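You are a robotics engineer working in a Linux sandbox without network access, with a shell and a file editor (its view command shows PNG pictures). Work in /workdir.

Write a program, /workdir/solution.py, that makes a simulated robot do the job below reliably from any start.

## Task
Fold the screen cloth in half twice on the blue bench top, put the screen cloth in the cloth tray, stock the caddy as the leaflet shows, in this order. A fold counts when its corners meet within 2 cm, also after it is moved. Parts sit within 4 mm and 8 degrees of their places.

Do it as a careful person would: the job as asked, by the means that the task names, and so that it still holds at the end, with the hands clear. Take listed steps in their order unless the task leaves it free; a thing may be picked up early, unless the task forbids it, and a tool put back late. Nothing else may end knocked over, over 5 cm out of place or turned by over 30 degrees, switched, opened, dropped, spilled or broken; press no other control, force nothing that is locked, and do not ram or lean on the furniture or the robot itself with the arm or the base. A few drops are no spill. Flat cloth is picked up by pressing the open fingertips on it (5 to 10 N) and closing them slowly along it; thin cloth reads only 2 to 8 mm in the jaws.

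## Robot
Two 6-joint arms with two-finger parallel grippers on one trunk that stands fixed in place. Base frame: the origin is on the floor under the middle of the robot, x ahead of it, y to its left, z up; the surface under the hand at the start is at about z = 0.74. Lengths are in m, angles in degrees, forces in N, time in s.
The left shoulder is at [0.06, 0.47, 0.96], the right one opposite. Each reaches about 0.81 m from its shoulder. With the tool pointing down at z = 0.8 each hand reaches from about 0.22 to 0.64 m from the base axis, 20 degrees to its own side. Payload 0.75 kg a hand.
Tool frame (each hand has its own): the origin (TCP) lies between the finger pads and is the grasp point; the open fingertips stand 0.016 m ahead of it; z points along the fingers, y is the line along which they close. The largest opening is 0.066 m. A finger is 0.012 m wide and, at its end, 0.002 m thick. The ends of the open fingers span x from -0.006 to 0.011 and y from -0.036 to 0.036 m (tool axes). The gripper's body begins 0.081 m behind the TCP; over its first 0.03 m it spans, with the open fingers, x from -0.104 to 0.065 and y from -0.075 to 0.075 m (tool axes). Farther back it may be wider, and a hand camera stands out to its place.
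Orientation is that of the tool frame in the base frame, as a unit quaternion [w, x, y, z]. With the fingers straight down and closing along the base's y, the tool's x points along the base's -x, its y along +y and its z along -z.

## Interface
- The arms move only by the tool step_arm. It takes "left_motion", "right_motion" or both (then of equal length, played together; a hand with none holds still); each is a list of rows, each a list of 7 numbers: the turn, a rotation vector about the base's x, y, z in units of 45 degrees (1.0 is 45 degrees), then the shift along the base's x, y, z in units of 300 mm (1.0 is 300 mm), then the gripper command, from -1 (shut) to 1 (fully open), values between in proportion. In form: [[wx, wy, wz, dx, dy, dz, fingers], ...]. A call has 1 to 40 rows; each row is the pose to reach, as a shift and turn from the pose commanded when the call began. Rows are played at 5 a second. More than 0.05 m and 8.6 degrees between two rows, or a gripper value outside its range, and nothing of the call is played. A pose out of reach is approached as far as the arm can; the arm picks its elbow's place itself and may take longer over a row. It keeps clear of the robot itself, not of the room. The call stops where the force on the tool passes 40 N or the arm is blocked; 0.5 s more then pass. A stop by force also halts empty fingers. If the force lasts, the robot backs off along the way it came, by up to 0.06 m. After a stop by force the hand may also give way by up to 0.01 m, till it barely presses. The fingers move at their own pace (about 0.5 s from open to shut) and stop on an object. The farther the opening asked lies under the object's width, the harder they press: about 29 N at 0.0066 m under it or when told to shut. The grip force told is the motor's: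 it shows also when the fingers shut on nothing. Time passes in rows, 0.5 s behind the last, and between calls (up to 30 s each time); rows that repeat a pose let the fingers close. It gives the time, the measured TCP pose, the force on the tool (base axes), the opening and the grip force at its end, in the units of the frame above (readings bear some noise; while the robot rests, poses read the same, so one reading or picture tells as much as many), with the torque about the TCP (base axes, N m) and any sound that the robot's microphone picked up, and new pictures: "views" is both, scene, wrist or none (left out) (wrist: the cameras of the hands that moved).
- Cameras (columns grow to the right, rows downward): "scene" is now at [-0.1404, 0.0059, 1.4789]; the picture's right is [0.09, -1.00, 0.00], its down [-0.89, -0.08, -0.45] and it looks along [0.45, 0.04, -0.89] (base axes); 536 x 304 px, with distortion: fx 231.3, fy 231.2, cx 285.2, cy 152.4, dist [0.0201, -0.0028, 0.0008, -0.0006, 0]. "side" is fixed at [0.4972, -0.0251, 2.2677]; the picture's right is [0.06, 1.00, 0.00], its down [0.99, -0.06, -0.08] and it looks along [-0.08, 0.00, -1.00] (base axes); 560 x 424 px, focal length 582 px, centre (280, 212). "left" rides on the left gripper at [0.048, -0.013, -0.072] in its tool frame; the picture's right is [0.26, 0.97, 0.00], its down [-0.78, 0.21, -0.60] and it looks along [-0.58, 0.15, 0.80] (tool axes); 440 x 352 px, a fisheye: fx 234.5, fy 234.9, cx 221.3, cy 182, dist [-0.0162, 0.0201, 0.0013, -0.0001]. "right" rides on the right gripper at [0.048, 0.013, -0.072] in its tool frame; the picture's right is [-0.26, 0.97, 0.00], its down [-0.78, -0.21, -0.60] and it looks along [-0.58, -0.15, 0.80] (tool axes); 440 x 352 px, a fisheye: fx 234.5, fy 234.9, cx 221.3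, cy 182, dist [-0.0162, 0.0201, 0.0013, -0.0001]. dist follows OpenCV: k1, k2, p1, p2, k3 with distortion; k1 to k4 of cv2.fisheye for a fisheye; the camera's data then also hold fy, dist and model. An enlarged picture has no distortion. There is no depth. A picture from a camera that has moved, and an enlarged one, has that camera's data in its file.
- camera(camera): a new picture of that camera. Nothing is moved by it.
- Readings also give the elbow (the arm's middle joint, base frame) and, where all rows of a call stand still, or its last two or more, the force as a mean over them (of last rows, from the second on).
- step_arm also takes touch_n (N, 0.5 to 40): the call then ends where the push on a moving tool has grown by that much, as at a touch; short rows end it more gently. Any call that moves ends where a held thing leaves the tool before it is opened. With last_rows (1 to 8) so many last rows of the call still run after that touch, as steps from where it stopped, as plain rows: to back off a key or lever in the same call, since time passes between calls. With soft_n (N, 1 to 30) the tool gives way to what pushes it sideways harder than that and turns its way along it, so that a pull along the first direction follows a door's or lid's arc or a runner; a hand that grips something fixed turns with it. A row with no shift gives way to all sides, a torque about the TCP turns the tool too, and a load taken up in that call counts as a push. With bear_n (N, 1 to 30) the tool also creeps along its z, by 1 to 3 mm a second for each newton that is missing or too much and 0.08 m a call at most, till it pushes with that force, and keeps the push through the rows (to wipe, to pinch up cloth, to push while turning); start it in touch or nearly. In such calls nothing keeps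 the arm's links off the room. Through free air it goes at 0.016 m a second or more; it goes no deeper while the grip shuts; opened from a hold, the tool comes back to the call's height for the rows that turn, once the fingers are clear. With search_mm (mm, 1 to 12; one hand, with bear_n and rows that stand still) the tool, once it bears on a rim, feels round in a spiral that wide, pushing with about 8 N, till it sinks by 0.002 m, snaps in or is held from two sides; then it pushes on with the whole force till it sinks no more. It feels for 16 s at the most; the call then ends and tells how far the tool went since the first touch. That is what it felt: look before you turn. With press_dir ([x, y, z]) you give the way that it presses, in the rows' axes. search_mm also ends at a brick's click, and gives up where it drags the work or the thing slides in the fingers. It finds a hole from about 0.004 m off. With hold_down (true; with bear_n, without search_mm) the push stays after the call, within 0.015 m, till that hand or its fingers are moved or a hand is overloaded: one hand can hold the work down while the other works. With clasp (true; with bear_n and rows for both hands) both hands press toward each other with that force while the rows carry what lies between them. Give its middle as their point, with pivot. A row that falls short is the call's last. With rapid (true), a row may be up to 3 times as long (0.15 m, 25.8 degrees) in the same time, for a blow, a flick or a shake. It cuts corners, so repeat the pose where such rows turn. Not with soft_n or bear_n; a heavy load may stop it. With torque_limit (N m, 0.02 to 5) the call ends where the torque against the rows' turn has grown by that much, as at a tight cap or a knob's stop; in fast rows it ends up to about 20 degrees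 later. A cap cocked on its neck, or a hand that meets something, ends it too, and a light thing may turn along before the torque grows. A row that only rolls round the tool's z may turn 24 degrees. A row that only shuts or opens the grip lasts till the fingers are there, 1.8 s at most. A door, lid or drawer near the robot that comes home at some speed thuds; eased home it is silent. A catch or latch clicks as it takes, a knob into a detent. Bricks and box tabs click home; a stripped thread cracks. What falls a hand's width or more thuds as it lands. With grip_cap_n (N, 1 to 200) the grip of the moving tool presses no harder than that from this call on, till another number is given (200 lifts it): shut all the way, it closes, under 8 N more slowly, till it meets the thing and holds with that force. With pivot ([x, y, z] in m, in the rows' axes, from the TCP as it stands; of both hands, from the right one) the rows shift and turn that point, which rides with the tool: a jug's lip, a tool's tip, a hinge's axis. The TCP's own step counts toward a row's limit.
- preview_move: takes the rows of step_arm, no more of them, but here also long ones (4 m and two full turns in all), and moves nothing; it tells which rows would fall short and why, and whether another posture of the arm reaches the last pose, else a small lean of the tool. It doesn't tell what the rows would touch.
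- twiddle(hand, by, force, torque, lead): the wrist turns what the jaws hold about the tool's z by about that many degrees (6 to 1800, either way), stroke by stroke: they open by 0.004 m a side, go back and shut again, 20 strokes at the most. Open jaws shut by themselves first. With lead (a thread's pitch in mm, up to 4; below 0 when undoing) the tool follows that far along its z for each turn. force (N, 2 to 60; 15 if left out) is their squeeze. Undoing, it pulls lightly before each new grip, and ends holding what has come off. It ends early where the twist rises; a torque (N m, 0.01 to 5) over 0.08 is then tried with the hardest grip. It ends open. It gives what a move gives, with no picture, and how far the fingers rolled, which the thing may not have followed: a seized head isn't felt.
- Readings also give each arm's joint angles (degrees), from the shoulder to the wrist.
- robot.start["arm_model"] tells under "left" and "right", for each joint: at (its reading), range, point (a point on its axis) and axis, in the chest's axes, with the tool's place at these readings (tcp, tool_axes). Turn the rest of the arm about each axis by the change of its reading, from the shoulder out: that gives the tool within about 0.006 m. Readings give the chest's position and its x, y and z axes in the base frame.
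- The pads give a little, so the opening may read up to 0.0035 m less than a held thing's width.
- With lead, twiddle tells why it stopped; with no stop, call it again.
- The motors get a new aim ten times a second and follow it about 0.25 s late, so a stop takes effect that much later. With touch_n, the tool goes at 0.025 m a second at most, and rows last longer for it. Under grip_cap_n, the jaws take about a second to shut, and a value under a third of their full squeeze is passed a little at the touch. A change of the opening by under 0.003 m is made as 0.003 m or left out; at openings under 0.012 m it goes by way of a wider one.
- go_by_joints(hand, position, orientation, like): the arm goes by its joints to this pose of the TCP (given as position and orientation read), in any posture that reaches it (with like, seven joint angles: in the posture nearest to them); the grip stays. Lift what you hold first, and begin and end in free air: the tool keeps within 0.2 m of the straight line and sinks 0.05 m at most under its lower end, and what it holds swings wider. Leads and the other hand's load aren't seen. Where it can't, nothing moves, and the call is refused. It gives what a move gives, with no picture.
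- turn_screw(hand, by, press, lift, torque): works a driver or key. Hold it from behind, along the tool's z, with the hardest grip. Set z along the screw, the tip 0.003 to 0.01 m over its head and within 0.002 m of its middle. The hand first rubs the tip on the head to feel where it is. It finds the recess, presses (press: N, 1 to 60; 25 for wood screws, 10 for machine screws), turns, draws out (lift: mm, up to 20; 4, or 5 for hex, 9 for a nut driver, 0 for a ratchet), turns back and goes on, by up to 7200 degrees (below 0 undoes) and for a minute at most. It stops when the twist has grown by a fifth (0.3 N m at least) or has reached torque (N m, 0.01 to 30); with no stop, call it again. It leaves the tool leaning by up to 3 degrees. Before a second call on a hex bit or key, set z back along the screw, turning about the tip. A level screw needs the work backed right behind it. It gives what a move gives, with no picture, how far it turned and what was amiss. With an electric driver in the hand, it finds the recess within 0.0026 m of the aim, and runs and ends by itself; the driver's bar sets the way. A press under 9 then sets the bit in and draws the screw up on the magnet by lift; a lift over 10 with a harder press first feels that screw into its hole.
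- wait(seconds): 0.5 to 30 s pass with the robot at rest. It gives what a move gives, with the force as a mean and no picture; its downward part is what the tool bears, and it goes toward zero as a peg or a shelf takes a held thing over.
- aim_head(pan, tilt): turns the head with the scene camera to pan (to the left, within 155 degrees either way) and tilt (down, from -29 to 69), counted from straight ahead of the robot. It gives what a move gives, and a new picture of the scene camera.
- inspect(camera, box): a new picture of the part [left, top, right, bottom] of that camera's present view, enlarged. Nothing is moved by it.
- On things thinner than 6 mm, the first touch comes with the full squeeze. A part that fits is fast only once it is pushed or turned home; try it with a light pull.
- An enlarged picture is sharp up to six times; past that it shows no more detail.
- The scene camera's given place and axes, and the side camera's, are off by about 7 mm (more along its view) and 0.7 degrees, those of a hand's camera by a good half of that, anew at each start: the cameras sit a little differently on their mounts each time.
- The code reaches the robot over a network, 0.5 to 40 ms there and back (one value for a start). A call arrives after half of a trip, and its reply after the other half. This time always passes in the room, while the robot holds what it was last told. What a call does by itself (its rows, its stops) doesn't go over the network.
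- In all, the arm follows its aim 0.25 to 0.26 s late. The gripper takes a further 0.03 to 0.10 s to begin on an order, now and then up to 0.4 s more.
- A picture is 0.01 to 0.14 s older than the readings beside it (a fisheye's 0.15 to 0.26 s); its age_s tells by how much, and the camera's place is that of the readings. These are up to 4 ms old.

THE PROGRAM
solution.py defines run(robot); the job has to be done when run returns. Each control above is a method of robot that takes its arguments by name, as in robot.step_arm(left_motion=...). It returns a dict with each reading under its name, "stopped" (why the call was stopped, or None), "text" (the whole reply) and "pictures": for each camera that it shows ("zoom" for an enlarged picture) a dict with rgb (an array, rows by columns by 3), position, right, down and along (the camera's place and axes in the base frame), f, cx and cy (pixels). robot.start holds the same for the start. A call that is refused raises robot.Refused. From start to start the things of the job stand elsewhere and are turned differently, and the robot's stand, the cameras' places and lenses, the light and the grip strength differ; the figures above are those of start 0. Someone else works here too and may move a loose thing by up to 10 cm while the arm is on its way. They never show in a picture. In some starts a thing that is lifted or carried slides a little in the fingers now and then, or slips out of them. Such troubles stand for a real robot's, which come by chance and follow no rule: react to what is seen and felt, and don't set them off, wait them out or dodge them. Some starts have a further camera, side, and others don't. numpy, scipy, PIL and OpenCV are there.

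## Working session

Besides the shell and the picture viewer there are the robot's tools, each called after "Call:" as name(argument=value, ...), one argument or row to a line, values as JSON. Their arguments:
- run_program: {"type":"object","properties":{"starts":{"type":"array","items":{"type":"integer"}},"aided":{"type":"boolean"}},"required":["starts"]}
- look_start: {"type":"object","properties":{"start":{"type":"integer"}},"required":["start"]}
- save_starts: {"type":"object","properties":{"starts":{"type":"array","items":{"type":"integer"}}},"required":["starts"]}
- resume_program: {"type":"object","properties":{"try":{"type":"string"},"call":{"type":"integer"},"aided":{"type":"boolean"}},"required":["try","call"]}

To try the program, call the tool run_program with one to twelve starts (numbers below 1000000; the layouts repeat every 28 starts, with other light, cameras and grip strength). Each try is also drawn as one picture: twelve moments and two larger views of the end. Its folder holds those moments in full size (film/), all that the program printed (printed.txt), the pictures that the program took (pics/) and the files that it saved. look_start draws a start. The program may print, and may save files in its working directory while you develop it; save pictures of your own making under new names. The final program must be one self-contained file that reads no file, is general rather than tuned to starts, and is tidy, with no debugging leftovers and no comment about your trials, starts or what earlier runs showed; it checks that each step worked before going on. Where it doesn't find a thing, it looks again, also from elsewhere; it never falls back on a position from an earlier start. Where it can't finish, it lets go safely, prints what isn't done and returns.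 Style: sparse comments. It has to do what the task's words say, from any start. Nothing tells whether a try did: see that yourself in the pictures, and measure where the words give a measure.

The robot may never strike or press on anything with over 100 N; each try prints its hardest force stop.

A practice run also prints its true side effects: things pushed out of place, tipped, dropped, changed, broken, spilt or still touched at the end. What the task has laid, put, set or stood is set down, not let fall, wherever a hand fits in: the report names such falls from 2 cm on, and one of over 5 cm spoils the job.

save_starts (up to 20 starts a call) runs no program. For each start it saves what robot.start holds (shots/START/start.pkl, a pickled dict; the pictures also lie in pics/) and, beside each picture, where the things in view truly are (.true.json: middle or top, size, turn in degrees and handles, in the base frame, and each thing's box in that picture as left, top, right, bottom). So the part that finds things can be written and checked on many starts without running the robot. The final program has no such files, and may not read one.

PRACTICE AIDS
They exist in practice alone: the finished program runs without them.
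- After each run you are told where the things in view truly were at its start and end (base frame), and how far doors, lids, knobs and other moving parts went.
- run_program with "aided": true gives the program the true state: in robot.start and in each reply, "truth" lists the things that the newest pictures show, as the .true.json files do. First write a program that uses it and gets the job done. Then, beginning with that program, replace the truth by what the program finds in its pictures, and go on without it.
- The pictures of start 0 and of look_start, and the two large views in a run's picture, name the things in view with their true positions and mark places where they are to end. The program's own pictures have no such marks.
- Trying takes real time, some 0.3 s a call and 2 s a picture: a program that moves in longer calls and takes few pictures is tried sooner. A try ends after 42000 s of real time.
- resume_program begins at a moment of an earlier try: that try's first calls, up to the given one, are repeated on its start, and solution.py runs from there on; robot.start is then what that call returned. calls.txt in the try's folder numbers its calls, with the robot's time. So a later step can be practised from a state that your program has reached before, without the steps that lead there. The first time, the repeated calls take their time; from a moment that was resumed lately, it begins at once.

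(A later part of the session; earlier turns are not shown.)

```bash
cd /workdir && cat src/f_cloth.py src/g_run.py exp/e42.py
```

```text
HALF = CLOTH_SIDE / 2
EASY_REACH = 0.582
SPAN = CLOTH_SIDE - 0.036
LAYING = np.array([[0.112, 0.175], [0.106, 0.150], [0.08, 0.125], [-0.005, 0.068], [-0.045, 0.036], [-0.06, 0.03]])
U, V = np.eye(2)


def tip_of(pose):
    return pose[:3] + axes(pose) @ [PAD_X, 0, TIP]


def incline(pose):
    return np.degrees(np.arccos(-axes(pose)[2, 2]))


def fingers_at(arm, xy, z, heading, tilt=0.0, lean=0.0, level=0.0):
    """The pose with the fingertips at a point, z over the bench; lean tips the wrist leftward.

    For more reach it is tilted by up to level degrees more, then inclined toward the shoulder.
    """
    inward = -toward(arm.outward(xy))
    way = -np.sign(inward @ toward(heading))
    for more in np.arange(0, 60, 1.5):
        R = axes([0, 0, 0, heading, tilt + way * min(more, level), 0])
        R = turn(at(left_of(inward) * np.radians(max(0, more - level)), 0)) @ turn(at(toward(heading) * -np.radians(lean), 0)) @ R
        tcp = at(xy, BENCH + z + 0.005 * abs(R[2, 0])) - R @ [PAD_X, 0, TIP]
        if norm(tcp - R[:, 2] * arm.hand_length - arm.shoulder) < EASY_REACH:
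            break
    return pose_of(tcp, R)


def hanging(rig, frame, t, z, span=SPAN):
    """Both hands at the ends of the cloth's middle line, which runs along u."""
    return {hand: fingers_at(rig.arms[hand], frame.xy(side * span / 2, t), z, frame.angle + 90 + 90 * side,
                             level=45 if z < 0.04 and frame.angle > 45 else 18 * (side > 0)) for hand, side in zip(HANDS, (1, -1))}


def closed_corner(rig, frame, s, t, z):
    return fingers_at(rig.arms["right"], frame.xy(s, t), z, frame.angle, lean=-26)


def open_corner(rig, frame, s, t, z, lean=0.0):
    return fingers_at(rig.arms["left"], frame.xy(s, t), z, frame.angle - 90, 22, lean, 18)


def across(rig, frame, s, t, z, lean=0.0):
    return fingers_at(rig.arms["left"], frame.xy(s, t), z, frame.angle + 90, 0, -lean, 35)


def together(rig, stations, gaps=None, **options):
    return rig.move({hand: [station[hand] for station in stations] for hand in stations[0]}, gaps, **options)


def drawn_back(frame):
    """How far the strip is drawn toward the robot before it is turned over."""
    return np.clip(frame.xy(-0.132, -0.06)[0] - 0.245, 0, 0.09)


def strip_work(rig, frame):
    """The hands' poses in making a strip and folding it: hand, opening, the incline that does no harm, poses."""
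    lays, back = [hanging(rig, frame, t, z) for t, z in LAYING[[1, -1]]], drawn_back(frame)
    return (("left", 0.04, 30, [lay["left"] for lay in lays]), ("right", 0.01, 36, [lay["right"] for lay in lays]),
            ("right", 0.02, 36, [closed_corner(rig, frame, s, -0.06, z) for s, z in ((-0.132, 0.014), (0.05 - back, 0.06), (0.11 - back, 0.02))]),
            ("left", 0.044, 26, [open_corner(rig, frame, s, 0.045, 0) for s in (-0.133, 0.12 - back)]),
            ("left", 0.04, 10, [across(rig, frame, s - back, t, 0) for s, t in ((0.15, 0.06), (0.02, 0.01))]))


def strip_points(frame, open_edge=0.075):
    return at(frame.xy(*block([-HALF, -0.08, 0], [HALF, open_edge, 0], 0.02)[:, :2].T), CLOTH_Z)


def strip_merit(rig, frame, solids, edge):
    """The least clearance of cloth and hands, less a toll for long reaches."""
    outline = strip_points(frame)
    room = [clearance(outline, solids) + 0.012, outline[:, 0].min() - edge + 0.015]
    if min(room) < 0.005:
        return min(room) - 1
    toll, work = 0.3 * max(0, -clearance(strip_points(frame, LAYING[1, 0]), solids)), strip_work(rig, frame)
    for hand, gap, harmless, poses in work:
        room.append(clearance(swept(hand, poses, gap), solids))
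        toll += max(0, max(map(incline, poses)) - harmless) ** 2 * 3e-5 + max(0, max(map(rig.arms[hand].stretch, poses)) - EASY_REACH)
    return min(*room, 0.02) - toll - 4e-5 * work[0][3][-1][5] ** 2


def plan_strip(rig, near, solids, edge):
    def merit(place):
        return strip_merit(rig, Frame(place[:2], place[2]), solids, edge)
    places = block([0.4, near[1] - 0.06, 0], [0.49, near[1] + 0.09, 0], 0.03)
    found = [max((place + [0, 0, angle] for place in places), key=merit) for angle in (0, 15)]
    for step in (0.015, 0.008, 0.004):
        changes = block([-1] * 3, [1] * 3, 1) * [step, step, 400 * step]
        found = [max(place + changes, key=merit) for place in found]
    best = max(found, key=merit)
    return Frame(best[:2], best[2]), merit(best)


def middle_line(corners):
    """The line to fold along, u pointing to the left, and its length."""
    left, right = corners[:2].mean(0), corners[2:].mean(0)
    return Frame((left + right) / 2 - 0.003 * left_of(unit(left - right)), bearing(left - right)), norm(left - right)


def make_room(rig, bench, corners):
    """Plans where the strip will lie, and sets aside the parts that stand in the way."""
    line, length = middle_line(corners)
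    pinch = swept("right", [hanging(rig, line, 0, z, length - 0.036)["right"] for z in (0, 0.03, 0.06)], 0.04)
    blocking = [part for part, foot in bench.parts.items() if clearance(pinch, part.solids(foot)) < 0.009]
    frame, merit = plan_strip(rig, line.origin, bench.solids(blocking), bench.edge)
    if merit < 0.004:
        frame, merit = plan_strip(rig, line.origin, bench.solids(PARTS), bench.edge)
    needed = np.vstack([pinch, strip_points(frame)] + [swept(hand, poses, gap) for hand, gap, _, poses in strip_work(rig, frame)])
    blocking = [part for part, foot in bench.parts.items() if clearance(needed, part.solids(foot)) < 0.004 or part in blocking]
    note("plan", frame.origin * 1000, frame.angle, merit * 1000, [part.name for part in blocking])
    for part in blocking:
        Errand(bench, part).persist(Errand.set_aside, np.vstack([needed, at(line.xy(*block([-HALF, -HALF, 0], [HALF, HALF, 0])[:, :2].T), CLOTH_Z)]))
    return frame, bool(blocking)


def rim_in(view, frame, ground=blue):
    points, normals = rim_on_bench(view, *cloth_rim(view, ground))
    return frame.local(points), spun(normals, -frame.angle)


def edge_near(rim, place, out, width=0.025):
    """How far the rim that faces the way out lies beyond a place; None if it is not seen."""
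    points, normals = rim
    beyond, aside = (points - place) @ out, cross2(points - place, np.array(out))
    good = (normals @ out > 0.75) & (np.abs(aside) < width) & (np.abs(beyond) < 0.05)
    return np.median(beyond[good]) if good.sum() > 5 else None


def corner_near(rim, place, along):
    """The open corner near a place, at the end of the cloth that faces the way along; None if it is not seen."""
    corner = np.array(place, float)
    for _ in range(2):
        end, side = edge_near(rim, corner - 0.022 * V, along, 0.018), edge_near(rim, corner - 0.025 * along, V, 0.02)
        corner += (end or 0) * along + (side or 0) * V
    return None if end is None or side is None else corner


def touch_down(rig, poses, gap, force):
    go(rig, {hand: [raised(pose, 0.028), raised(pose, 0.008)] for hand, pose in poses.items()}, dict.fromkeys(poses, gap), pace=0.008)
    return rig.press(poses, force)


def pinch_line(rig, line, length, gap=0.04, force=8, slack=0.01):
    """Pinches the cloth near both ends of a line and lifts it a little; gives the span to carry it by."""
    poses, empty = hanging(rig, line, 0, 0.001, length - 0.036), HANDS
    for _ in range(4):
        touch_down(rig, {hand: poses[hand] for hand in empty}, gap, force)
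        for hand in empty:
            for rows in (6, 1, 1):
                rig.press({hand: poses[hand]}, force if rows > 1 else force - 3)
                if rig.grip({hand: 0.0}, rows=rows, rest=2, grip_cap_n=20):
                    break
        note("pinch", [rig.gap(hand) for hand in HANDS], *[(rig.pose(hand) - poses[hand]) * [1000, 1000, 1000, 1, 1, 1] for hand in HANDS])
        if min(map(rig.gap, HANDS)) > 0.001:
            span = norm(tip_of(rig.pose("left")) - tip_of(rig.pose("right"))) - slack
            together(rig, [hanging(rig, line, 0, z, span + less) for z, less in ((0.005, 0.4 * slack), (0.012, 0), (0.025, 0))], pace=0.008)
            if min(map(rig.gap, HANDS)) > 0.001:
                return span
            together(rig, [hanging(rig, line, 0, 0.005, span + slack)], pace=0.008)
        empty = [hand for hand in HANDS if rig.gap(hand) <= 0.001]
        go(rig, {hand: raised(poses[hand], 0.02) for hand in empty}, dict.fromkeys(empty, gap), pace=0.008, grip_cap_n=200)
    raise Failed("the cloth could not be pinched")


def take_cloth(rig, bench):
    """Gets hold of the spread cloth by its middle line; gives that line, the span and the place for the strip."""
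    for _ in range(5):
        scene = see_cloth(rig)
        frame, changed = make_room(rig, bench, corners_in(rig, scene))
        if changed:
            park(rig, "right")
            continue
        line, length = middle_line(corners_in(rig, scene))
        together(rig, [hanging(rig, line, 0, 0.16, CLOTH_SIDE)], dict.fromkeys(HANDS, 0.04), rest=2)
        if not has_moved(rig, scene, rig.zoom(around(line.origin, 0.25))):
            for hand in HANDS:
                match_rim(rig, rig.wrist(hand), scene)
            line, length = middle_line(corners_in(rig, scene))
            together(rig, [hanging(rig, line, 0, z, length - 0.036) for z in (0.12, 0.035)], pace=0.02)
            if not has_moved(rig, scene, rig.zoom(around(line.origin, 0.25))):
                return line, pinch_line(rig, line, length), frame
        park(rig, *HANDS)
        bench.see_tray()
        bench.survey()
        park(rig, "right")
    raise Failed("the cloth does not stay in its place")


def lay_strip(rig, line, span, frame):
    """Lets the cloth hang in half, turns it and lays it down; the right hand keeps its hold."""
    top, over = LAYING[0, 1], Frame(frame.xy(0, LAYING[0, 0]), frame.angle)
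    together(rig, [hanging(rig, line, 0, z, span) for z in (0.045, 0.1, top)], pace=0.015)
    together(rig, [hanging(rig, between(line, over, k), 0, top, span) for k in np.linspace(0.125, 1, 8)], pace=0.02, rest=6)
    stations = [hanging(rig, frame, t, z, span) for t, z in LAYING[1:]]
    t, z = LAYING[-1]
    stations[-1]["right"] = closed_corner(rig, frame, -span / 2, t, z)
    together(rig, stations, pace=0.012)
    note("laid", [rig.gap(hand) for hand in HANDS])
    rig.grip({"left": 0.03}, rows=2, rest=1, grip_cap_n=200)
    rig.move({"left": raised(rig.pose("left"), 0.04), "right": closed_corner(rig, frame, -span / 2 - 0.004, t - 0.004, 0.013)}, pace=0.008)
    go(rig, {"left": [hanging(rig, frame, 0.12, 0.15, 0.2)["left"], open_corner(rig, frame, -0.07, 0.17, 0.16)]})


def close_by(rig, way, gap, shift, roll=0.0, lead=0.0):
    """Closes the left hand while it moves along way, so that its rear finger pushes the cloth's edge."""
    steps = []
    for part in np.r_[np.linspace(0.1, 1, 10), 1, 1]:
        tip = at(-left_of(way), 0) * roll * part
        steps.append([*tip, *(at(way * (shift * part + lead * min(1, 3 * part)), 0) + np.cross(np.radians(tip), TIP * UP)), gap * (1 - part)])
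    if not rig.push({"left": steps}, grip_cap_n=20):
        rig.grip({"left": 0.0}, rest=2)


def straddle(rig, frame, posture, edge, t, out, gap, lean, force, outside=0.005):
    """Sets the left hand down with one finger on the cloth and the other just beyond its end, which faces out along u."""
    s = edge + out * (outside - gap / 2)
    for _ in range(3):
        touch_down(rig, {"left": posture(rig, frame, s, t, 0.002, out * lean)}, gap, force)
        rig.grip({"left": gap}, rest=1)
        pose = rig.pose("left")
        finger = max((frame.local(pose[:3] + axes(pose) @ [0.008, side * rig.gap("left") / 2, TIP]) for side in (-1, 1)), key=lambda at_: out * at_[0])
        beyond = edge_near(rim_in(rig.wrist("left"), frame), finger, out * U, 0.02)
        note("land", (finger - [edge, t]) * 1000, beyond and beyond * 1000, (tip_of(pose)[2] - BENCH) * 1000, pose[5])
        if beyond is None or abs(beyond + outside) < 0.0055:
            break
        s += out * (beyond + outside)
        rig.move({"left": raised(pose, 0.025)}, pace=0.012)


def fold_strip(rig, frame):
    """Takes the strip's near end by both corners and lays it on the far end; gives the packet's open corner."""
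    rim = rim_in(rig.zoom(around(frame.origin, 0.2)), frame)
    near, far = (corner_near(rim, [way * HALF, 0.07], way * U) for way in (-1, 1))
    note("cloth", frame, "f1", near, far, [edge_near(rim, [s, -0.075], -V, 0.03) for s in (-0.05, 0.11)])
    if near is None or far is None:
        raise Failed("the folded strip is not to be seen")
    gap, held = 0.044, frame.local(tip_of(rig.pose("right")))
    go(rig, {"left": open_corner(rig, frame, near[0] + 0.015, near[1] - 0.005, 0.05)}, {"left": gap}, rest=2)
    seen = corner_near(rim_in(rig.wrist("left"), frame), near, -U)
    near = near if seen is None else seen
    note("near", near * 1000)
    t = near[1] - 0.024
    straddle(rig, frame, open_corner, near[0], t, -1, gap, 2.5, 6)
    close_by(rig, frame.u, gap, 0.019)
    ahead, back = frame.local(tip_of(rig.pose("left")))[0] - held[0], drawn_back(frame)

    def both(s, z, ahead, aside=0.0):
        return {"left": open_corner(rig, frame, s + ahead, t + aside, z), "right": closed_corner(rig, frame, s, held[1] + 0.004 + aside, z)}
    together(rig, [both(held[0] + 0.005, 0.03, ahead), both(held[0] - back + 0.02, 0.06, ahead)], pace=0.01, rest=2)
    note("look", "left")
    note("cloth", frame, "take", rig.gap("left") * 1000, back * 1000)
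    far[0] -= max(0, back - 0.012)
    aside = far[1] - near[1]
    together(rig, [both(far[0] - s, z, ahead, aside * share) for s, z, share in ((0.22, 0.08, 0.3), (0.16, 0.088, 0.6), (0.115, 0.072, 0.9))],
             pace=0.012, rest=2)
    seen = corner_near(rim_in(rig.wrist("left"), frame), far, U)
    note("cloth", frame, "far", far, seen)
    far = far if seen is None else seen
    aside, end = far[1] - near[1] - SIDEWAYS, far[0] - 0.054
    together(rig, [both(end - s, z, 0.012, aside) for s, z in ((0.045, 0.062), (0.015, 0.034), (0, 0.015))], pace=0.012)
    rig.move({"left": both(end, 0.012, 0.015, aside)["left"]}, pace=0.004)
    for s, z, more, pace in ((0.008, 0.012, 0.022, 0.004), (0.03, 0.012, 0.02, 0.006), (0.034, 0.055, 0.02, 0.015)):
        together(rig, [both(end + s, z, more, aside)], {"left": 0.03, "right": 0.024}, pace=pace, grip_cap_n=200)
    go(rig, {"right": [closed_corner(rig, frame, end - 0.02, held[1] - 0.03, 0.13), PARK["right"]]})
    return far


def flatten(rig, frame, corner, z=0.0):
    """Presses down the corners that curl up."""
    def finger(s, height):
        return across(rig, frame, corner[0] - s, corner[1] - TAP[1], z + height)
    go(rig, {"left": finger(0.028, 0.05)}, {"left": 0.0})
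    go(rig, {"left": [finger(0.028, 0.028), finger(0.026, 0.014), finger(TAP[0], 0.011)]}, pace=0.006)
    note("sweep", (rig.pose("left") - finger(TAP[0], 0.011))[:3] * 1000)
    rig.press({"left": finger(TAP[0], 0.005)}, 4)
    note("pressed", (tip_of(rig.pose("left"))[2] - BENCH - z) * 1000)
    go(rig, {"left": raised(rig.pose("left"), 0.05)}, pace=0.012)
    note("cloth", frame, "tap")


def trailing(packet, goal, share):
    """The packet's frame on its way to the goal, drawn crease first, so that its open end follows without skidding."""
    points = np.array([packet.xy(0.074), packet.xy(0.074 - CURVE[0]), goal.xy(0.074 + CURVE[1]), goal.xy(0.074)])
    while len(points) > 2:
        points = points[:-1] + share * np.diff(points, axis=0)
    way = points[0] - points[1]
    return Frame(points[0] - share * way - 0.074 * unit(way), bearing(way))


def lay_in_tray(rig, bench, frame, corner):
    """Takes the packet by its last crease and draws it into the tray."""
    gap, inset, shift, roll, lean, outside = TAKE
    t = corner[1] - inset
    go(rig, {"left": across(rig, frame, corner[0] - 0.138, t, 0.06)}, {"left": gap}, rest=2)
    crease = corner[0] - 0.146 - (edge_near(rim_in(rig.wrist("left"), frame), [corner[0] - 0.146, t], -U, 0.02) or 0)
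    note("crease", (crease - corner[0]) * 1000)
    straddle(rig, frame, across, crease, t, -1, gap, lean, 5, outside)
    note("cloth", frame, "land")
    close_by(rig, frame.u, gap, shift, roll)
    packet, goal = Frame(frame.xy(*corner - 0.074), frame.angle), Frame(bench.tray.origin, bench.tray.angle - 90)
    hold = packet.local(tip_of(rig.pose("left")))
    note("look", "left")
    note("cloth", frame, "hold", hold, rig.gap("left") * 1000)
    poses = [across(rig, trailing(packet, goal, share), hold[0] + 0.4 * max(0, z - 0.02), hold[1], z, -LEAN * min(1, 3 * share)) for share, z in HEIGHTS]
    rig.move({"left": poses[:4]}, pace=0.012)
    note("cloth", trailing(packet, goal, HEIGHTS[3][0]), "mid", rig.gap("left") * 1000)
    rig.move({"left": poses[4:]}, pace=0.012)
    note("cloth", goal, "down", rig.gap("left") * 1000)
    rig.grip({"left": 0.02}, rows=2, rest=1, grip_cap_n=200)
    go(rig, {"left": [across(rig, goal, hold[0] - s, hold[1], z, -LEAN) for s, z in ((0.022, 0.028), (0.035, 0.07))]}, {"left": 0.036}, pace=0.008)
    go(rig, {"left": across(rig, goal, 0.04, 0.06, 0.09)}, {"left": 0.04}, rest=2)
    seen = corner_near(rim_in(rig.wrist("left"), goal, pale), [0.074, 0.074], U)
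    note("cloth", goal, "tray", seen)
    flatten(rig, goal, np.array([0.074, 0.074]) if seen is None else seen, 0.004)


def let_go(rig):
    """Lowers what the hands still hold till it rests, opens them and takes them away."""
    for hand in HANDS:
        if rig.arms[hand].order < 0.005 < 5 * rig.gap(hand):
            pose = rig.pose(hand)
            rig.move({hand: raised(pose, min(0, BENCH + 0.03 - pose[2]))}, pace=0.005, touch_n=8)
    rig.grip({hand: max(0.03, min(FULL_GAP, rig.gap(hand) + 0.01)) for hand in HANDS}, rows=3, rest=1, grip_cap_n=200)
    for hand in HANDS:
        pose = rig.pose(hand)
        rig.move({hand: [raised(pose, max(0, BENCH + 0.21 - pose[2])), PARK[hand]]})


def do_cloth(rig, bench, undone):
    line, span, frame = take_cloth(rig, bench)
    lay_strip(rig, line, span, frame)
    corner = fold_strip(rig, frame)
    note("cloth", frame, "f2")
    flatten(rig, frame, corner)
    note("save", "packet", bench, frame, corner)
    undone.pop(0)
    lay_in_tray(rig, bench, frame, corner)
    park(rig, "left")
    undone.pop(0)


def run(robot):
    rig = Rig(robot)
    bench = Bench(rig)
    undone = ["folding the cloth", "putting it in the tray"] + ["stocking the " + part.name for part in PARTS]
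    try:
        park(rig, *HANDS)
        for hand, side in (("right", -1), ("left", 1)):
            calibrate(rig, hand, side)
        bench.see_tray()
        bench.survey()
        park(rig, "right")
        do_cloth(rig, bench, undone)
        bench.survey()
        for part in PARTS:
            Errand(bench, part).persist(Errand.insert)
            undone.pop(0)
        park(rig, "right")
    except (Failed, robot.Refused) as trouble:
        note("FAILED", trouble)
        print(f"Stopped: {trouble}. Not done: {', '.join(undone)}.")
        let_go(rig)
SIDEWAYS=0.002; TAP=(0.009,0.012); CURVE=(0.07,0.09); LEAN=25
HEIGHTS=[(0.01,0.012),(0.06,0.035),(0.18,0.058),(0.32,0.066),(0.46,0.066),(0.6,0.066),(0.74,0.062),(0.88,0.042),(1,0.022)]
TAKE=[(0.04,0.065,0.018,1,5,0.009),(0.04,0.045,0.018,1,5,0.009)][START%2]
```

```bash
cd /workdir && cat src/c_room.py src/c_see.py src/c_things.py
```

```text
def block(low, high, step=0.016):
    sides = [np.linspace(a, b, int(np.ceil((b - a) / step)) + 1) for a, b in zip(low, high)]
    return np.stack(np.meshgrid(*sides), -1).reshape(-1, 3)


FINGER = np.array([[TIP, 0.006, 0.002], [-0.007, 0.013, 0.012], [-0.027, 0.020, 0.022], [-0.037, 0.024, 0.026],
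                   [-0.050, 0.030, 0.028], [-0.075, 0.022, 0.028]])
BODY = {hand: np.vstack([block([-0.022, -0.077, -0.074], [0.022, 0.077, -0.074]),
                         block([-0.037, -0.077, -0.094], [0.033, 0.077, -0.094]),
                         block([0.041, y - 0.014, -0.097], [0.069, y + 0.014, -0.069], 0.028),
                         block([-0.115, -0.022, -0.14], [-0.06, 0.022, -0.097], 0.028),
                         *[at(0.037 * toward(np.arange(0, 360, 45)), z) for z in (-0.12, -0.15, -0.18)]])
        for hand, y in zip(HANDS, (-0.016, 0.016))}


def finger_points(side, gap):
    levels = np.arange(TIP, -0.076, -0.0113)
    wide, thick = (np.interp(-levels, -FINGER[:, 0], FINGER[:, k]) for k in (1, 2))
    return np.vstack([np.c_[PAD_X + x * wide, side * (gap / 2 + y * thick), levels]
                      for x, y in ((-1, 0.2), (-1, 1), (0, 1), (1, 1), (1, 0.2))])


def hand_points(hand, gap):
    """Points on the hand's outside, in its tool frame."""
    return np.vstack([finger_points(-1, gap), finger_points(1, gap), BODY[hand]])


class Solid:
    """An upright box with rounded corners; without sides it is a cylinder."""

    def __init__(self, centre, top, sides=(0, 0), radius=0.0, angle=0.0):
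        self.centre, self.top, self.angle = np.array(centre[:2], float), top, angle
        self.half, self.radius = np.array(sides) / 2, radius

    def distance(self, points):
        out = np.abs(spun(points[..., :2] - self.centre, -self.angle)) - self.half
        beside = norm(np.maximum(out, 0)) + np.minimum(out.max(-1), 0) - self.radius
        above = points[..., 2] - self.top
        return np.hypot(np.maximum(beside, 0), np.maximum(above, 0)) + np.minimum(np.maximum(beside, above), 0)


TRUNK = Solid((0, 0), 0.84, (0.36, 1.4))


def clearance(points, solids):
    return min([0.1] + [solid.distance(points).min() for solid in solids])


def swept(hand, poses, gap):
    points = hand_points(hand, gap)
    return np.vstack([points @ axes(pose).T + pose[:3] for pose in poses])


FINGER_RIM = np.array([[0.0108, 0.0068, 0.005], [0.0082, 0.0005, TIP], [-0.0023, 0.0, TIP], [-0.0062, 0.001, 0.005]])


def find_tips(views):
    """The outer corners of the two open fingertips: tool points and their pixels."""
    view = views[-1]
    (p, R), (c, C) = view.read_tool, view.given
    light = blur(np.log(np.max([v.rgb.max(2) for v in views], axis=0) + 20), 0.7)
    shifts = np.stack(np.meshgrid(*[np.arange(-24, 24.1, 0.5)] * 2), -1).reshape(-1, 2)
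    tips, pixels = [], []
    for side in (-1, 1):
        rim = (FINGER_RIM + [0, view.gap / 2, 0]) * [1, side, 1]
        rim_pixels = view.centre + view.f * view.bend((p + rim @ R.T - c) @ C)
        score = 0
        for a, b in zip(rim_pixels[:-1], rim_pixels[1:]):
            out = left_of(unit(b - a)) * -np.sign(cross2(b - a, rim_pixels.mean(0) - a))
            line = np.linspace(a, b, 10)[1:-1] + shifts[:, None]
            score = score + np.minimum(sample(light, line + 1.2 * out) - sample(light, line - 1.2 * out), 0.8).mean(1)
        if score.max() < 0.8:
            return None
        tips.append(rim[1])
        pixels.append(rim_pixels[1] + shifts[score.argmax()])
    return np.array(tips), np.array(pixels)


def yellow(rgb):
    r, g, b = np.moveaxis(rgb, -1, 0)
    return (g - b > 0.2 * g + 12) & (g > 0.64 * r) & (g < 1.08 * r) & (r > 0.42 * np.percentile(r, 97))


def blue(rgb):
    r, g, b = np.moveaxis(rgb, -1, 0)
    return (b - r > 0.3 * b + 6) & (b > 1.1 * g) & (g > 1.1 * r)


def pale(rgb):
    return (np.ptp(rgb, axis=-1) < 0.22 * rgb.max(-1)) & (rgb.max(-1) > 0.45 * np.percentile(rgb.max(-1), 97))


def largest(mask):
    count, labels, stats, _ = cv2.connectedComponentsWithStats(mask.astype(np.uint8))
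    return labels == 1 + stats[1:, cv2.CC_STAT_AREA].argmax() if count > 1 else np.zeros_like(mask, bool)


def cloth_rim(view, ground=blue):
    """Pixels where the cloth borders on what it lies on, and their outward directions."""
    rgb = blur(view.rgb, 0.8)
    contours = cv2.findContours(yellow(rgb).astype(np.uint8), cv2.RETR_EXTERNAL, cv2.CHAIN_APPROX_NONE)[0]
    if not contours:
        return np.zeros((0, 2)), np.zeros((0, 2))
    least = max(map(cv2.contourArea, contours)) / 12
    rims = [gaussian_filter1d(c[:, 0].astype(float), 1.5, axis=0, mode="wrap") for c in contours if cv2.contourArea(c) >= least]
    rim = np.vstack(rims)
    out = left_of(unit(np.vstack([np.roll(r, -3, 0) - np.roll(r, 3, 0) for r in rims])))
    steps = np.arange(-4, 4.1, 0.25)
    across = sample(rgb[..., 0] - rgb[..., 2], rim[:, None] + out[:, None] * steps[:, None])
    inner, outer = across[:, :4].mean(1, keepdims=True), across[:, -4:].mean(1, keepdims=True)
    share = np.clip((across - outer) / np.maximum(inner - outer, 1), 0, 1).mean(1)
    good = (sample(ground(rgb).astype(np.float32), rim + 4 * out) > 0.9) & view.shows(rim, 6)
    return (rim + out * (8.25 * share - 4.125)[:, None])[good], out[good]


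def rim_on_bench(view, pixels, out):
    points = view.ground(pixels, CLOTH_Z)
    along = unit(view.ground(pixels + left_of(out), CLOTH_Z) - points)
    normals = left_of(along)
    return points, normals * np.sign((normals * (view.ground(pixels + out, CLOTH_Z) - points)).sum(1))[:, None]


def match_rim(rig, view, scene):
    """Ties a hand camera to the scene camera by the cloth's rim; False if they do not agree."""
    calibration = rig.calibration
    scene_pixels, scene_out = cloth_rim(scene)
    pixels, out = cloth_rim(view)
    if min(len(pixels), len(scene_pixels)) < 60:
        return False
    known, known_normals = rim_on_bench(calibration.place(scene), scene_pixels, scene_out)
    keep = np.linspace(0, len(pixels) - 1, 60).astype(int)
    pixels, out = pixels[keep], out[keep]
    tree = cKDTree(np.c_[known, 0.04 * known_normals])
    before = calibration.x.copy(), list(calibration.terms)
    for reach, spread in ((0.06, 0.02), (0.025, 0.008), (0.012, 0.003)):
        points, normals = rim_on_bench(calibration.place(view), pixels, out)
        distance, nearest = tree.query(np.c_[points, 0.04 * normals])
        good = distance < reach
        if good.sum() < 20:
            calibration.x, calibration.terms = before
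            return False
        calibration.terms = list(before[1])
        calibration.add_shared(view, pixels[good], scene, scene_pixels[nearest[good]], CLOTH_Z, spread,
                               known_normals[nearest[good]])
        calibration.solve(2)
    calibration.place(scene)
    return True


def quad_corners(points, normals):
    """Corners, anticlockwise, of the square rim, of which one side may be hidden; None if more is."""
    if len(points) < 40:
        return None
    outs = toward(np.degrees(np.angle(np.exp(4j * np.radians(bearing(normals))).sum())) / 4 + np.array([0, 90, 180, 270]))
    sides = [points[normals @ out > 0.85] for out in outs]
    sides = [side[np.abs(side @ out - np.median(side @ out)) < 0.02] if len(side) else side for side, out in zip(sides, outs)]
    seen = [len(side) > 8 and np.ptp(side @ left_of(out)) > 0.1 for side, out in zip(sides, outs)]
    if sum(seen) < 3:
        return None
    sides = [sides[k] if seen[k] else sides[k - 2] + outs[k] * (CLOTH_SIDE - 0.002) for k in range(4)]
    corners = []
    for pair in ((0, 1), (1, 2), (2, 3), (3, 0)):
        corner = sum(outs[k] * np.median(sides[k] @ outs[k]) for k in pair)
        for _ in range(2):
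            lines = []
            for k in pair:
                far = norm(sides[k] - corner)
                near = sides[k][far <= max(0.07, far.min() + 0.06, np.sort(far)[5])].astype(np.float32)
                dx, dy, x, y = cv2.fitLine(near, cv2.DIST_L1, 0, 1e-4, 1e-3)[:, 0]
                lines.append(([-dy, dx], dx * y - dy * x))
            corner = np.linalg.lstsq(*map(np.array, zip(*lines)), rcond=None)[0]
        corners.append(corner)
    return np.array(corners, float)


# Log red over green, log blue over green, log brightness over the bench's; then their spreads.
SHADES = {"bench": (-0.41, 0.33, -0.1, 0.11, 0.1, 0.45), "black": (0.0, 0.03, -0.9, 0.08, 0.08, 0.33),
          "grey": (-0.04, 0.06, -0.35, 0.08, 0.08, 0.45), "white": (-0.02, 0.0, 0.25, 0.08, 0.07, 0.42),
          "teal": (-1.05, 0.05, -0.2, 0.3, 0.1, 0.6), "green": (-0.76, -0.42, -0.4, 0.2, 0.2, 0.6),
          "orange": (0.6, -0.85, 0.1, 0.13, 0.25, 0.6), "pink": (0.38, 0.18, 0.1, 0.13, 0.09, 0.55),
          "purple": (0.32, 0.7, -0.2, 0.17, 0.17, 0.6), "red": (0.95, 0.1, -0.1, 0.25, 0.14, 0.6)}
BENCH_TONE = np.array([-0.39, 0.325, 0])
CADDY_TOP = BENCH + 0.0288
HOLE_FLOOR = BENCH + 0.005
RING = 0.0045


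def unhidden(view):
    """The pixels that neither the robot's plate nor the fingers cover."""
    grid = np.stack(np.meshgrid(*[np.arange(4, n + 4, 8) for n in view.size]), -1)
    behind = view.ground(grid, TRUNK.top)[..., 0] if view.p[2] > TRUNK.top else np.ones(grid.shape[:2])
    mask = (cv2.resize(behind, None, fx=8, fy=8)[:view.size[1], :view.size[0]] > TRUNK.half[0] + 0.005).astype(np.uint8)
    if view.owner != "scene":
        p, R = view.tool
        for side in (-1, 1):
            points = finger_points(side, view.gap)
            for level in np.arange(TIP, -0.04, -0.0113):
                pixels = view.pixel(p + points[np.abs(points[:, 2] - level + 0.006) < 0.008] @ R.T)
                cv2.fillConvexPoly(mask, cv2.convexHull(np.clip(pixels, -4000, 4000).astype(np.int32)), 0)
    return grown(mask, -2).astype(np.float32)


def likeness(view, shade):
    """How well each pixel shows a shade, from 0 to 1, with the bench as colour standard; "any" tells which pixels count."""
    if not view.likeness:
        r, g, b = np.moveaxis(np.log(blur(view.rgb, 0.6) + 12), -1, 0)
        seen = np.stack([r - g, b - g, np.maximum(np.maximum(r, g), b)], -1)
        bench = (np.abs(seen[..., :2] - BENCH_TONE[:2]) < 0.2).all(-1)
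        seen -= np.median(seen[bench], axis=0) - BENCH_TONE if bench.mean() > 0.03 else [0, 0, np.log(135)]
        view.likeness["any"] = unhidden(view)
        for name, s in SHADES.items():
            far = (((seen - s[:3]) / s[3:]) ** 2).sum(-1)
            view.likeness[name] = np.exp(-far ** 1.5 / 6).astype(np.float32) * view.likeness["any"]
    return view.likeness[shade]


def facing(eye, axis):
    """Axes of a round thing: toward the eye, sideways, along it."""
    side = unit(np.cross(axis, eye))
    return np.stack([np.cross(side, axis), side, np.broadcast_to(axis, side.shape)], -2)


class Part:
    """A round thing: its hole in the caddy, where it is held, and its outline as height, radius, shade; all in mm."""

    def __init__(self, name, hole, hold, *outline):
        self.name, self.hole, self.hold, self.shade = name, np.array(hole) / 1000, hold / 1000, outline[0][2]
        self.levels, self.radii = np.array([point[:2] for point in outline]).T / 1000
        self.shades = [point[2] for point in outline]
        self.height, self.radius = self.levels[-1], self.radii[0]
        self.ring = self.radius + 0.0015 + RING / 2
        self.bands = []
        for k in range(1, len(outline)):
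            if k == 1 or self.shades[k] != self.shades[k - 1]:
                self.bands.append((self.shades[k], []))
            (r0, r1), (z0, z1) = self.radii[k - 1:k + 1], self.levels[k - 1:k + 1]
            count = int(np.hypot(r1 - r0, z1 - z0) / 0.014) + 1
            for share in (np.arange(count) + 0.5) / count:
                r, z = r0 + (r1 - r0) * share, z0 + (z1 - z0) * share
                for c, s in toward(np.array([-52, 0, 52] + [130, -130] * int(r1 == 0))):
                    self.bands[-1][1].append((r * c, r * s, z, (z1 - z0) * c * r / count, (r0 - r1) * r / count))
        for side in (-1, 1):
            self.bands.append(("bench", [(0, side * (self.radius + 0.005), z, 1e-4, 5e-5) for z in np.linspace(0.1, 0.9, 4) * self.height]))
        self.bands.append(("bench", [(self.radius + 0.006, 0, 0, 1e-4, 1e-4), (-max(self.radii[-2], 0.01) - 0.006, 0, self.height, 1e-4, 1e-4)]))

    def width(self, z):
        return 2 * np.interp(z, self.levels, self.radii)

    def evidence(self, views, feet, axis=UP):
        """How well the pictures bear out that the part is there, from 0 to 1; every band has to fit."""
        eyes = [unit(view.p - feet - axis * self.height / 2) for view in views]
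        frames = [facing(eye, axis) for eye in eyes]
        total = weights = 0
        for shade, marks in self.bands:
            marks, fit, seen, area = np.array(marks), 0, 0, 1e-9
            for view, eye, frame in zip(views, eyes, frames):
                pixels = view.pixel(feet[..., None, :] + marks[:, :3] @ frame)
                shown = np.maximum((frame[..., ::2, :] * eye[..., None, :]).sum(-1) @ marks[:, 3:].T, 0)
                fit = fit + (sample(likeness(view, shade), pixels) * shown).sum(-1)
                seen = seen + (sample(likeness(view, "any"), pixels) * shown).sum(-1)
                area = area + shown.sum(-1)
            least = 0.25 if shade == "bench" else 0.04
            total = total + np.sqrt(area) * np.log(least + (1 - least) * (fit + 0.02 * area) / (seen + 0.1 * area))
            weights = weights + np.sqrt(area)
        return np.exp(total / weights)

    def edges(self, eye, foot, axis):
        """The visible edges: points from the foot, ways out of the shade and along the edge, and the shades."""
        frame = facing(eye - foot, axis)
        ahead, _, above = frame @ (eye - foot)
        found = []
        for k in range(1, len(self.levels)):
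            (r0, r1), (z0, z1), shade = self.radii[k - 1:k + 1], self.levels[k - 1:k + 1], self.shades[k]
            if z1 - z0 > 0.005:
                for z in np.arange(z0 + 0.002, z1, 0.004):
                    r = self.width(z) / 2
                    c = (r + (r1 - r0) / (z1 - z0) * (above - z)) / ahead
                    for s in np.array([-1, 1]) * np.sqrt(1 - c * c) if abs(c) < 0.8 else ():
                        found.append((shade, [r * c, r * s, z], [c, s, 0], [(r1 - r0) * c, (r1 - r0) * s, z1 - z0]))
            if k == 1 or shade != self.shades[k - 1]:
                for c, s in toward(np.linspace(-60, 60, 21 if k == 1 else 9)):
                    if c * ahead > r0 + 0.004:
                        found.append((shade, [r0 * c, r0 * s, z0], [0, 0, -1] if z1 > z0 else [c, s, 0], [-s, c, 0]))
            if r1 == 0 and r0 > 0.005:
                found += [(shade, [r0 * c, r0 * s, z0], [c, s, 0], [-s, c, 0]) for c, s in toward(np.linspace(100, 260, 13))]
        shades, *vectors = map(np.array, zip(*found))
        return *(v @ frame for v in vectors), shades

    def opening(self, play):
        return self.width(self.hold - 0.008) + play

    def solids(self, foot):
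        """The standing part as a stack of cylinders."""
        steps = [k for k in range(len(self.levels) - 1) if self.radii[k] > self.radii[k + 1:].max() + 0.0015]
        return [Solid(foot, foot[2] + (self.levels[k] + self.levels[k + 1]) / 2, radius=self.radii[k:].max()) for k in steps]


# In the leaflet's order.
PARTS = [
    Part("screen spray", (-28.9, 31), 66, (0, 16, "teal"), (43, 16, "teal"), (66, 16, "white"), (78.5, 16, "teal"),
         (81.5, 11, "teal"), (93, 11, "white"), (93, 7, "white"), (108, 7, "white"), (108, 0, "white")),
    Part("solvent bottle", (-88.2, 31), 58, (0, 19, "white"), (38.5, 19, "white"), (61, 19, "black"), (69, 19, "white"),
         (80, 10, "white"), (92.5, 10, "black"), (92.5, 5, "black"), (106, 2, "black"), (106, 0, "black")),
    Part("air blower", (86.65, 31), 46, (0, 22, "orange"), (44, 22, "orange"), (55, 19.2, "orange"), (64, 13, "orange"),
         (69, 7.5, "orange"), (108, 2, "black"), (108, 0, "black")),
    Part("finger cot tube", (25.4, 31), 58, (0, 14.5, "grey"), (32, 14.5, "grey"), (54.6, 14.5, "white"), (60, 14.5, "grey"),
         (70, 15, "black"), (70, 0, "black")),
    Part("sticker tub", (86.65, -34.5), 50, (0, 17.5, "pink"), (49.4, 17.5, "pink"), (58, 18, "white"), (58, 0, "white")),
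    Part("inspection torch", (25.4, -34.5), 78, (0, 11.5, "purple"), (64.5, 11.5, "purple"), (72, 14, "purple"), (84, 14, "black"),
         (84, 11, "black"), (84, 0, "white")),
    Part("lens brush", (-28.9, -34.5), 47, (0, 10.5, "red"), (49.6, 10.5, "red"), (52, 7.5, "red"), (62, 6.5, "any"),
         (80, 9, "black"), (80, 0, "black")),
    Part("swab tube", (-88.2, -34.5), 72, (0, 13, "green"), (41, 13, "green"), (64, 13, "white"), (74, 13, "green"),
         (86, 13.5, "white"), (86, 0, "white"))]


def climb(score, start, steps, rounds=3):
    """The best place near a start, by grids that get finer."""
    grid = np.stack(np.meshgrid(*[np.arange(-2, 3)] * len(steps)), -1).reshape(-1, len(steps))
    for k in range(rounds):
        places = start + grid * steps / 2 ** k
        scores = score(places)
        start = places[scores.argmax()]
    return start, scores.max()


def find_standing(part, views, low, high, solids=()):
    """The likeliest foot of a standing part between two corners and beside some solids, and how sure that is."""
    def score(xy):
        return part.evidence(views, at(xy, BENCH))
    places = block([*low, BENCH], [*high, BENCH], 0.005)
    for solid in solids:
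        places = places[solid.distance(places + 0.02 * UP) > 0.005]
    best = places[np.argsort(-score(places))[:5], :2]
    xy, sure = max((climb(score, xy, [0.003] * 2) for xy in best), key=lambda found: found[1])
    return at(xy, BENCH), sure


def fit_edges(view, place, freedoms, outs, alongs, shades, reaches):
    """Moves a model, place(change), till its edges lie on the picture's; a change of 1 is a likely one."""
    change, tones = np.zeros(freedoms), np.log(blur(view.rgb, 0.8) + 30)
    for reach in reaches:
        points = place(change)
        pixels, scale = view.pixel(points), view.f[0] / norm(points - view.p).mean()
        normals = left_of(unit(view.pixel(points + 0.001 * unit(alongs)) - pixels))
        normals *= np.sign((normals * (view.pixel(points + 0.001 * outs) - pixels)).sum(1))[:, None]
        steps, half = np.arange(-reach * scale - 0.5, reach * scale + 0.6, 0.25), max(1.5, 0.0008 * scale)
        line = pixels[:, None] + normals[:, None] * steps[:, None]

        def drop(image, by):
            return sample(image, line - by * normals[:, None]) - sample(image, line + by * normals[:, None])
        fits = sum(drop(likeness(view, shade), half) * (shades == shade)[:, None] for shade in set(shades))
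        response = np.sqrt(np.maximum(fits, 0)) * norm(drop(tones, 0.7)) * (sample(likeness(view, "any"), line + half * normals[:, None]) > 0.9)
        best = response.argmax(1)
        good = (fits[np.arange(len(best)), best] > 0.15) & (response.max(1) > 0.03) & (best > 0) & (best < len(steps) - 1)
        found, noise = line[np.arange(len(best)), best], max(0.4, 0.15 * reach * scale)

        def miss(x):
            d = ((view.pixel(place(x)) - found) * normals).sum(1)[good] / noise
            return np.r_[0.5 * np.sign(d) * np.sqrt(np.log1p(d * d)), x]
        change = least_squares(miss, change, method="lm").x
    return change, good & (np.abs(((view.pixel(place(change)) - found) * normals).sum(1)) < 2 * noise)


def fit_part(part, view, foot, axis, ways, turns, reaches, above=-1.0):
    """The part's foot and axis by its edges, and the share of them found; it may shift along ways and turn about its hold."""
    edges = part.edges(view.p, foot, axis)
    points, outs, alongs, shades = (column[edges[0] @ axis > above] for column in edges)
    ways, turns, hold = np.reshape(ways, (-1, 3)), np.reshape(turns, (-1, 3)), axis * part.hold

    def place(change, points=points):
        return foot + hold + change[:len(ways)] @ ways + (points - hold) @ turn(change[len(ways):] @ turns).T
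    change, found = fit_edges(view, place, len(ways) + len(turns), outs, alongs, shades, reaches)
    foot, top = place(change, np.array([[0, 0, 0], axis]))
    return foot, top - foot, found.mean()


def fit_caddy(view, caddy, reaches):
    """The middles of the holes by the edges of their rings, and the share of each ring found."""
    holes = at(caddy[:2] + spun([part.hole for part in PARTS], caddy[2]), CADDY_TOP)
    ways, middle = at(toward(np.arange(0, 360, 15)), 0), holes.mean(0)
    rows = [(hole + way * (part.ring + side * RING / 2), side * way, np.cross(UP, way), part.shade)
            for hole, part in zip(holes, PARTS) for way in ways for side in (-1, 1)]
    points, outs, alongs, shades = map(np.array, zip(*rows))

    def place(change, points=points):
        return middle + change[:3] * [0.006, 0.006, 0.003] + (points - middle) @ turn(change[3:] * np.radians([0.8, 0.8, 3])).T
    change, found = fit_edges(view, place, 6, outs, alongs, shades, reaches)
    return place(change, holes), found.reshape(len(PARTS), -1).mean(1)


def plan_view(image, view, low, high, z, step):
    """A picture redrawn on a level, rows along x and columns along y."""
    xy = np.stack(np.meshgrid(*[np.arange(a, b, step) for a, b in zip(low, high)], indexing="ij"), -1)
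    return sample(image, view.pixel(at(xy, z))), xy


def find_caddy(views, low, high, step=0.002):
    """The caddy's middle and angle by its coloured rings, and how sure that is."""
    offsets = np.arange(-17, 18) * step
    distance, rings = np.hypot(*np.meshgrid(offsets, offsets)), []
    for part in PARTS:
        plans, xy = zip(*[plan_view(likeness(view, part.shade), view, low, high, CADDY_TOP, step) for view in views])
        on, off = np.abs(distance - part.ring) < 0.002, np.abs(np.abs(distance - part.ring) - 0.006) < 0.002
        rings.append(blur(np.maximum(cv2.filter2D(np.mean(plans, axis=0), -1, on / on.sum() - off / off.sum()), 0), 0.8))

    def score(places):
        return np.mean([sample(ring, ((places[:, :2] + spun(part.hole, places[:, 2]) - low) / step)[:, ::-1])
                        for part, ring in zip(PARTS, rings)], axis=0)
    angles = np.arange(0, 360, 1.5)
    places = np.vstack([np.c_[xy[0].reshape(-1, 2)[ring.argmax()] - spun(part.hole, angles), angles] for part, ring in zip(PARTS, rings)])
    return climb(score, places[score(places).argmax()], [0.002, 0.002, 1.0], 4)


def fit_standing(part, view, foot):
    foot, _, share = fit_part(part, view, foot, UP, np.diag([0.004, 0.004, 0.002]), [], (0.005, 0.0025, 0.0015))
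    return foot, share
```

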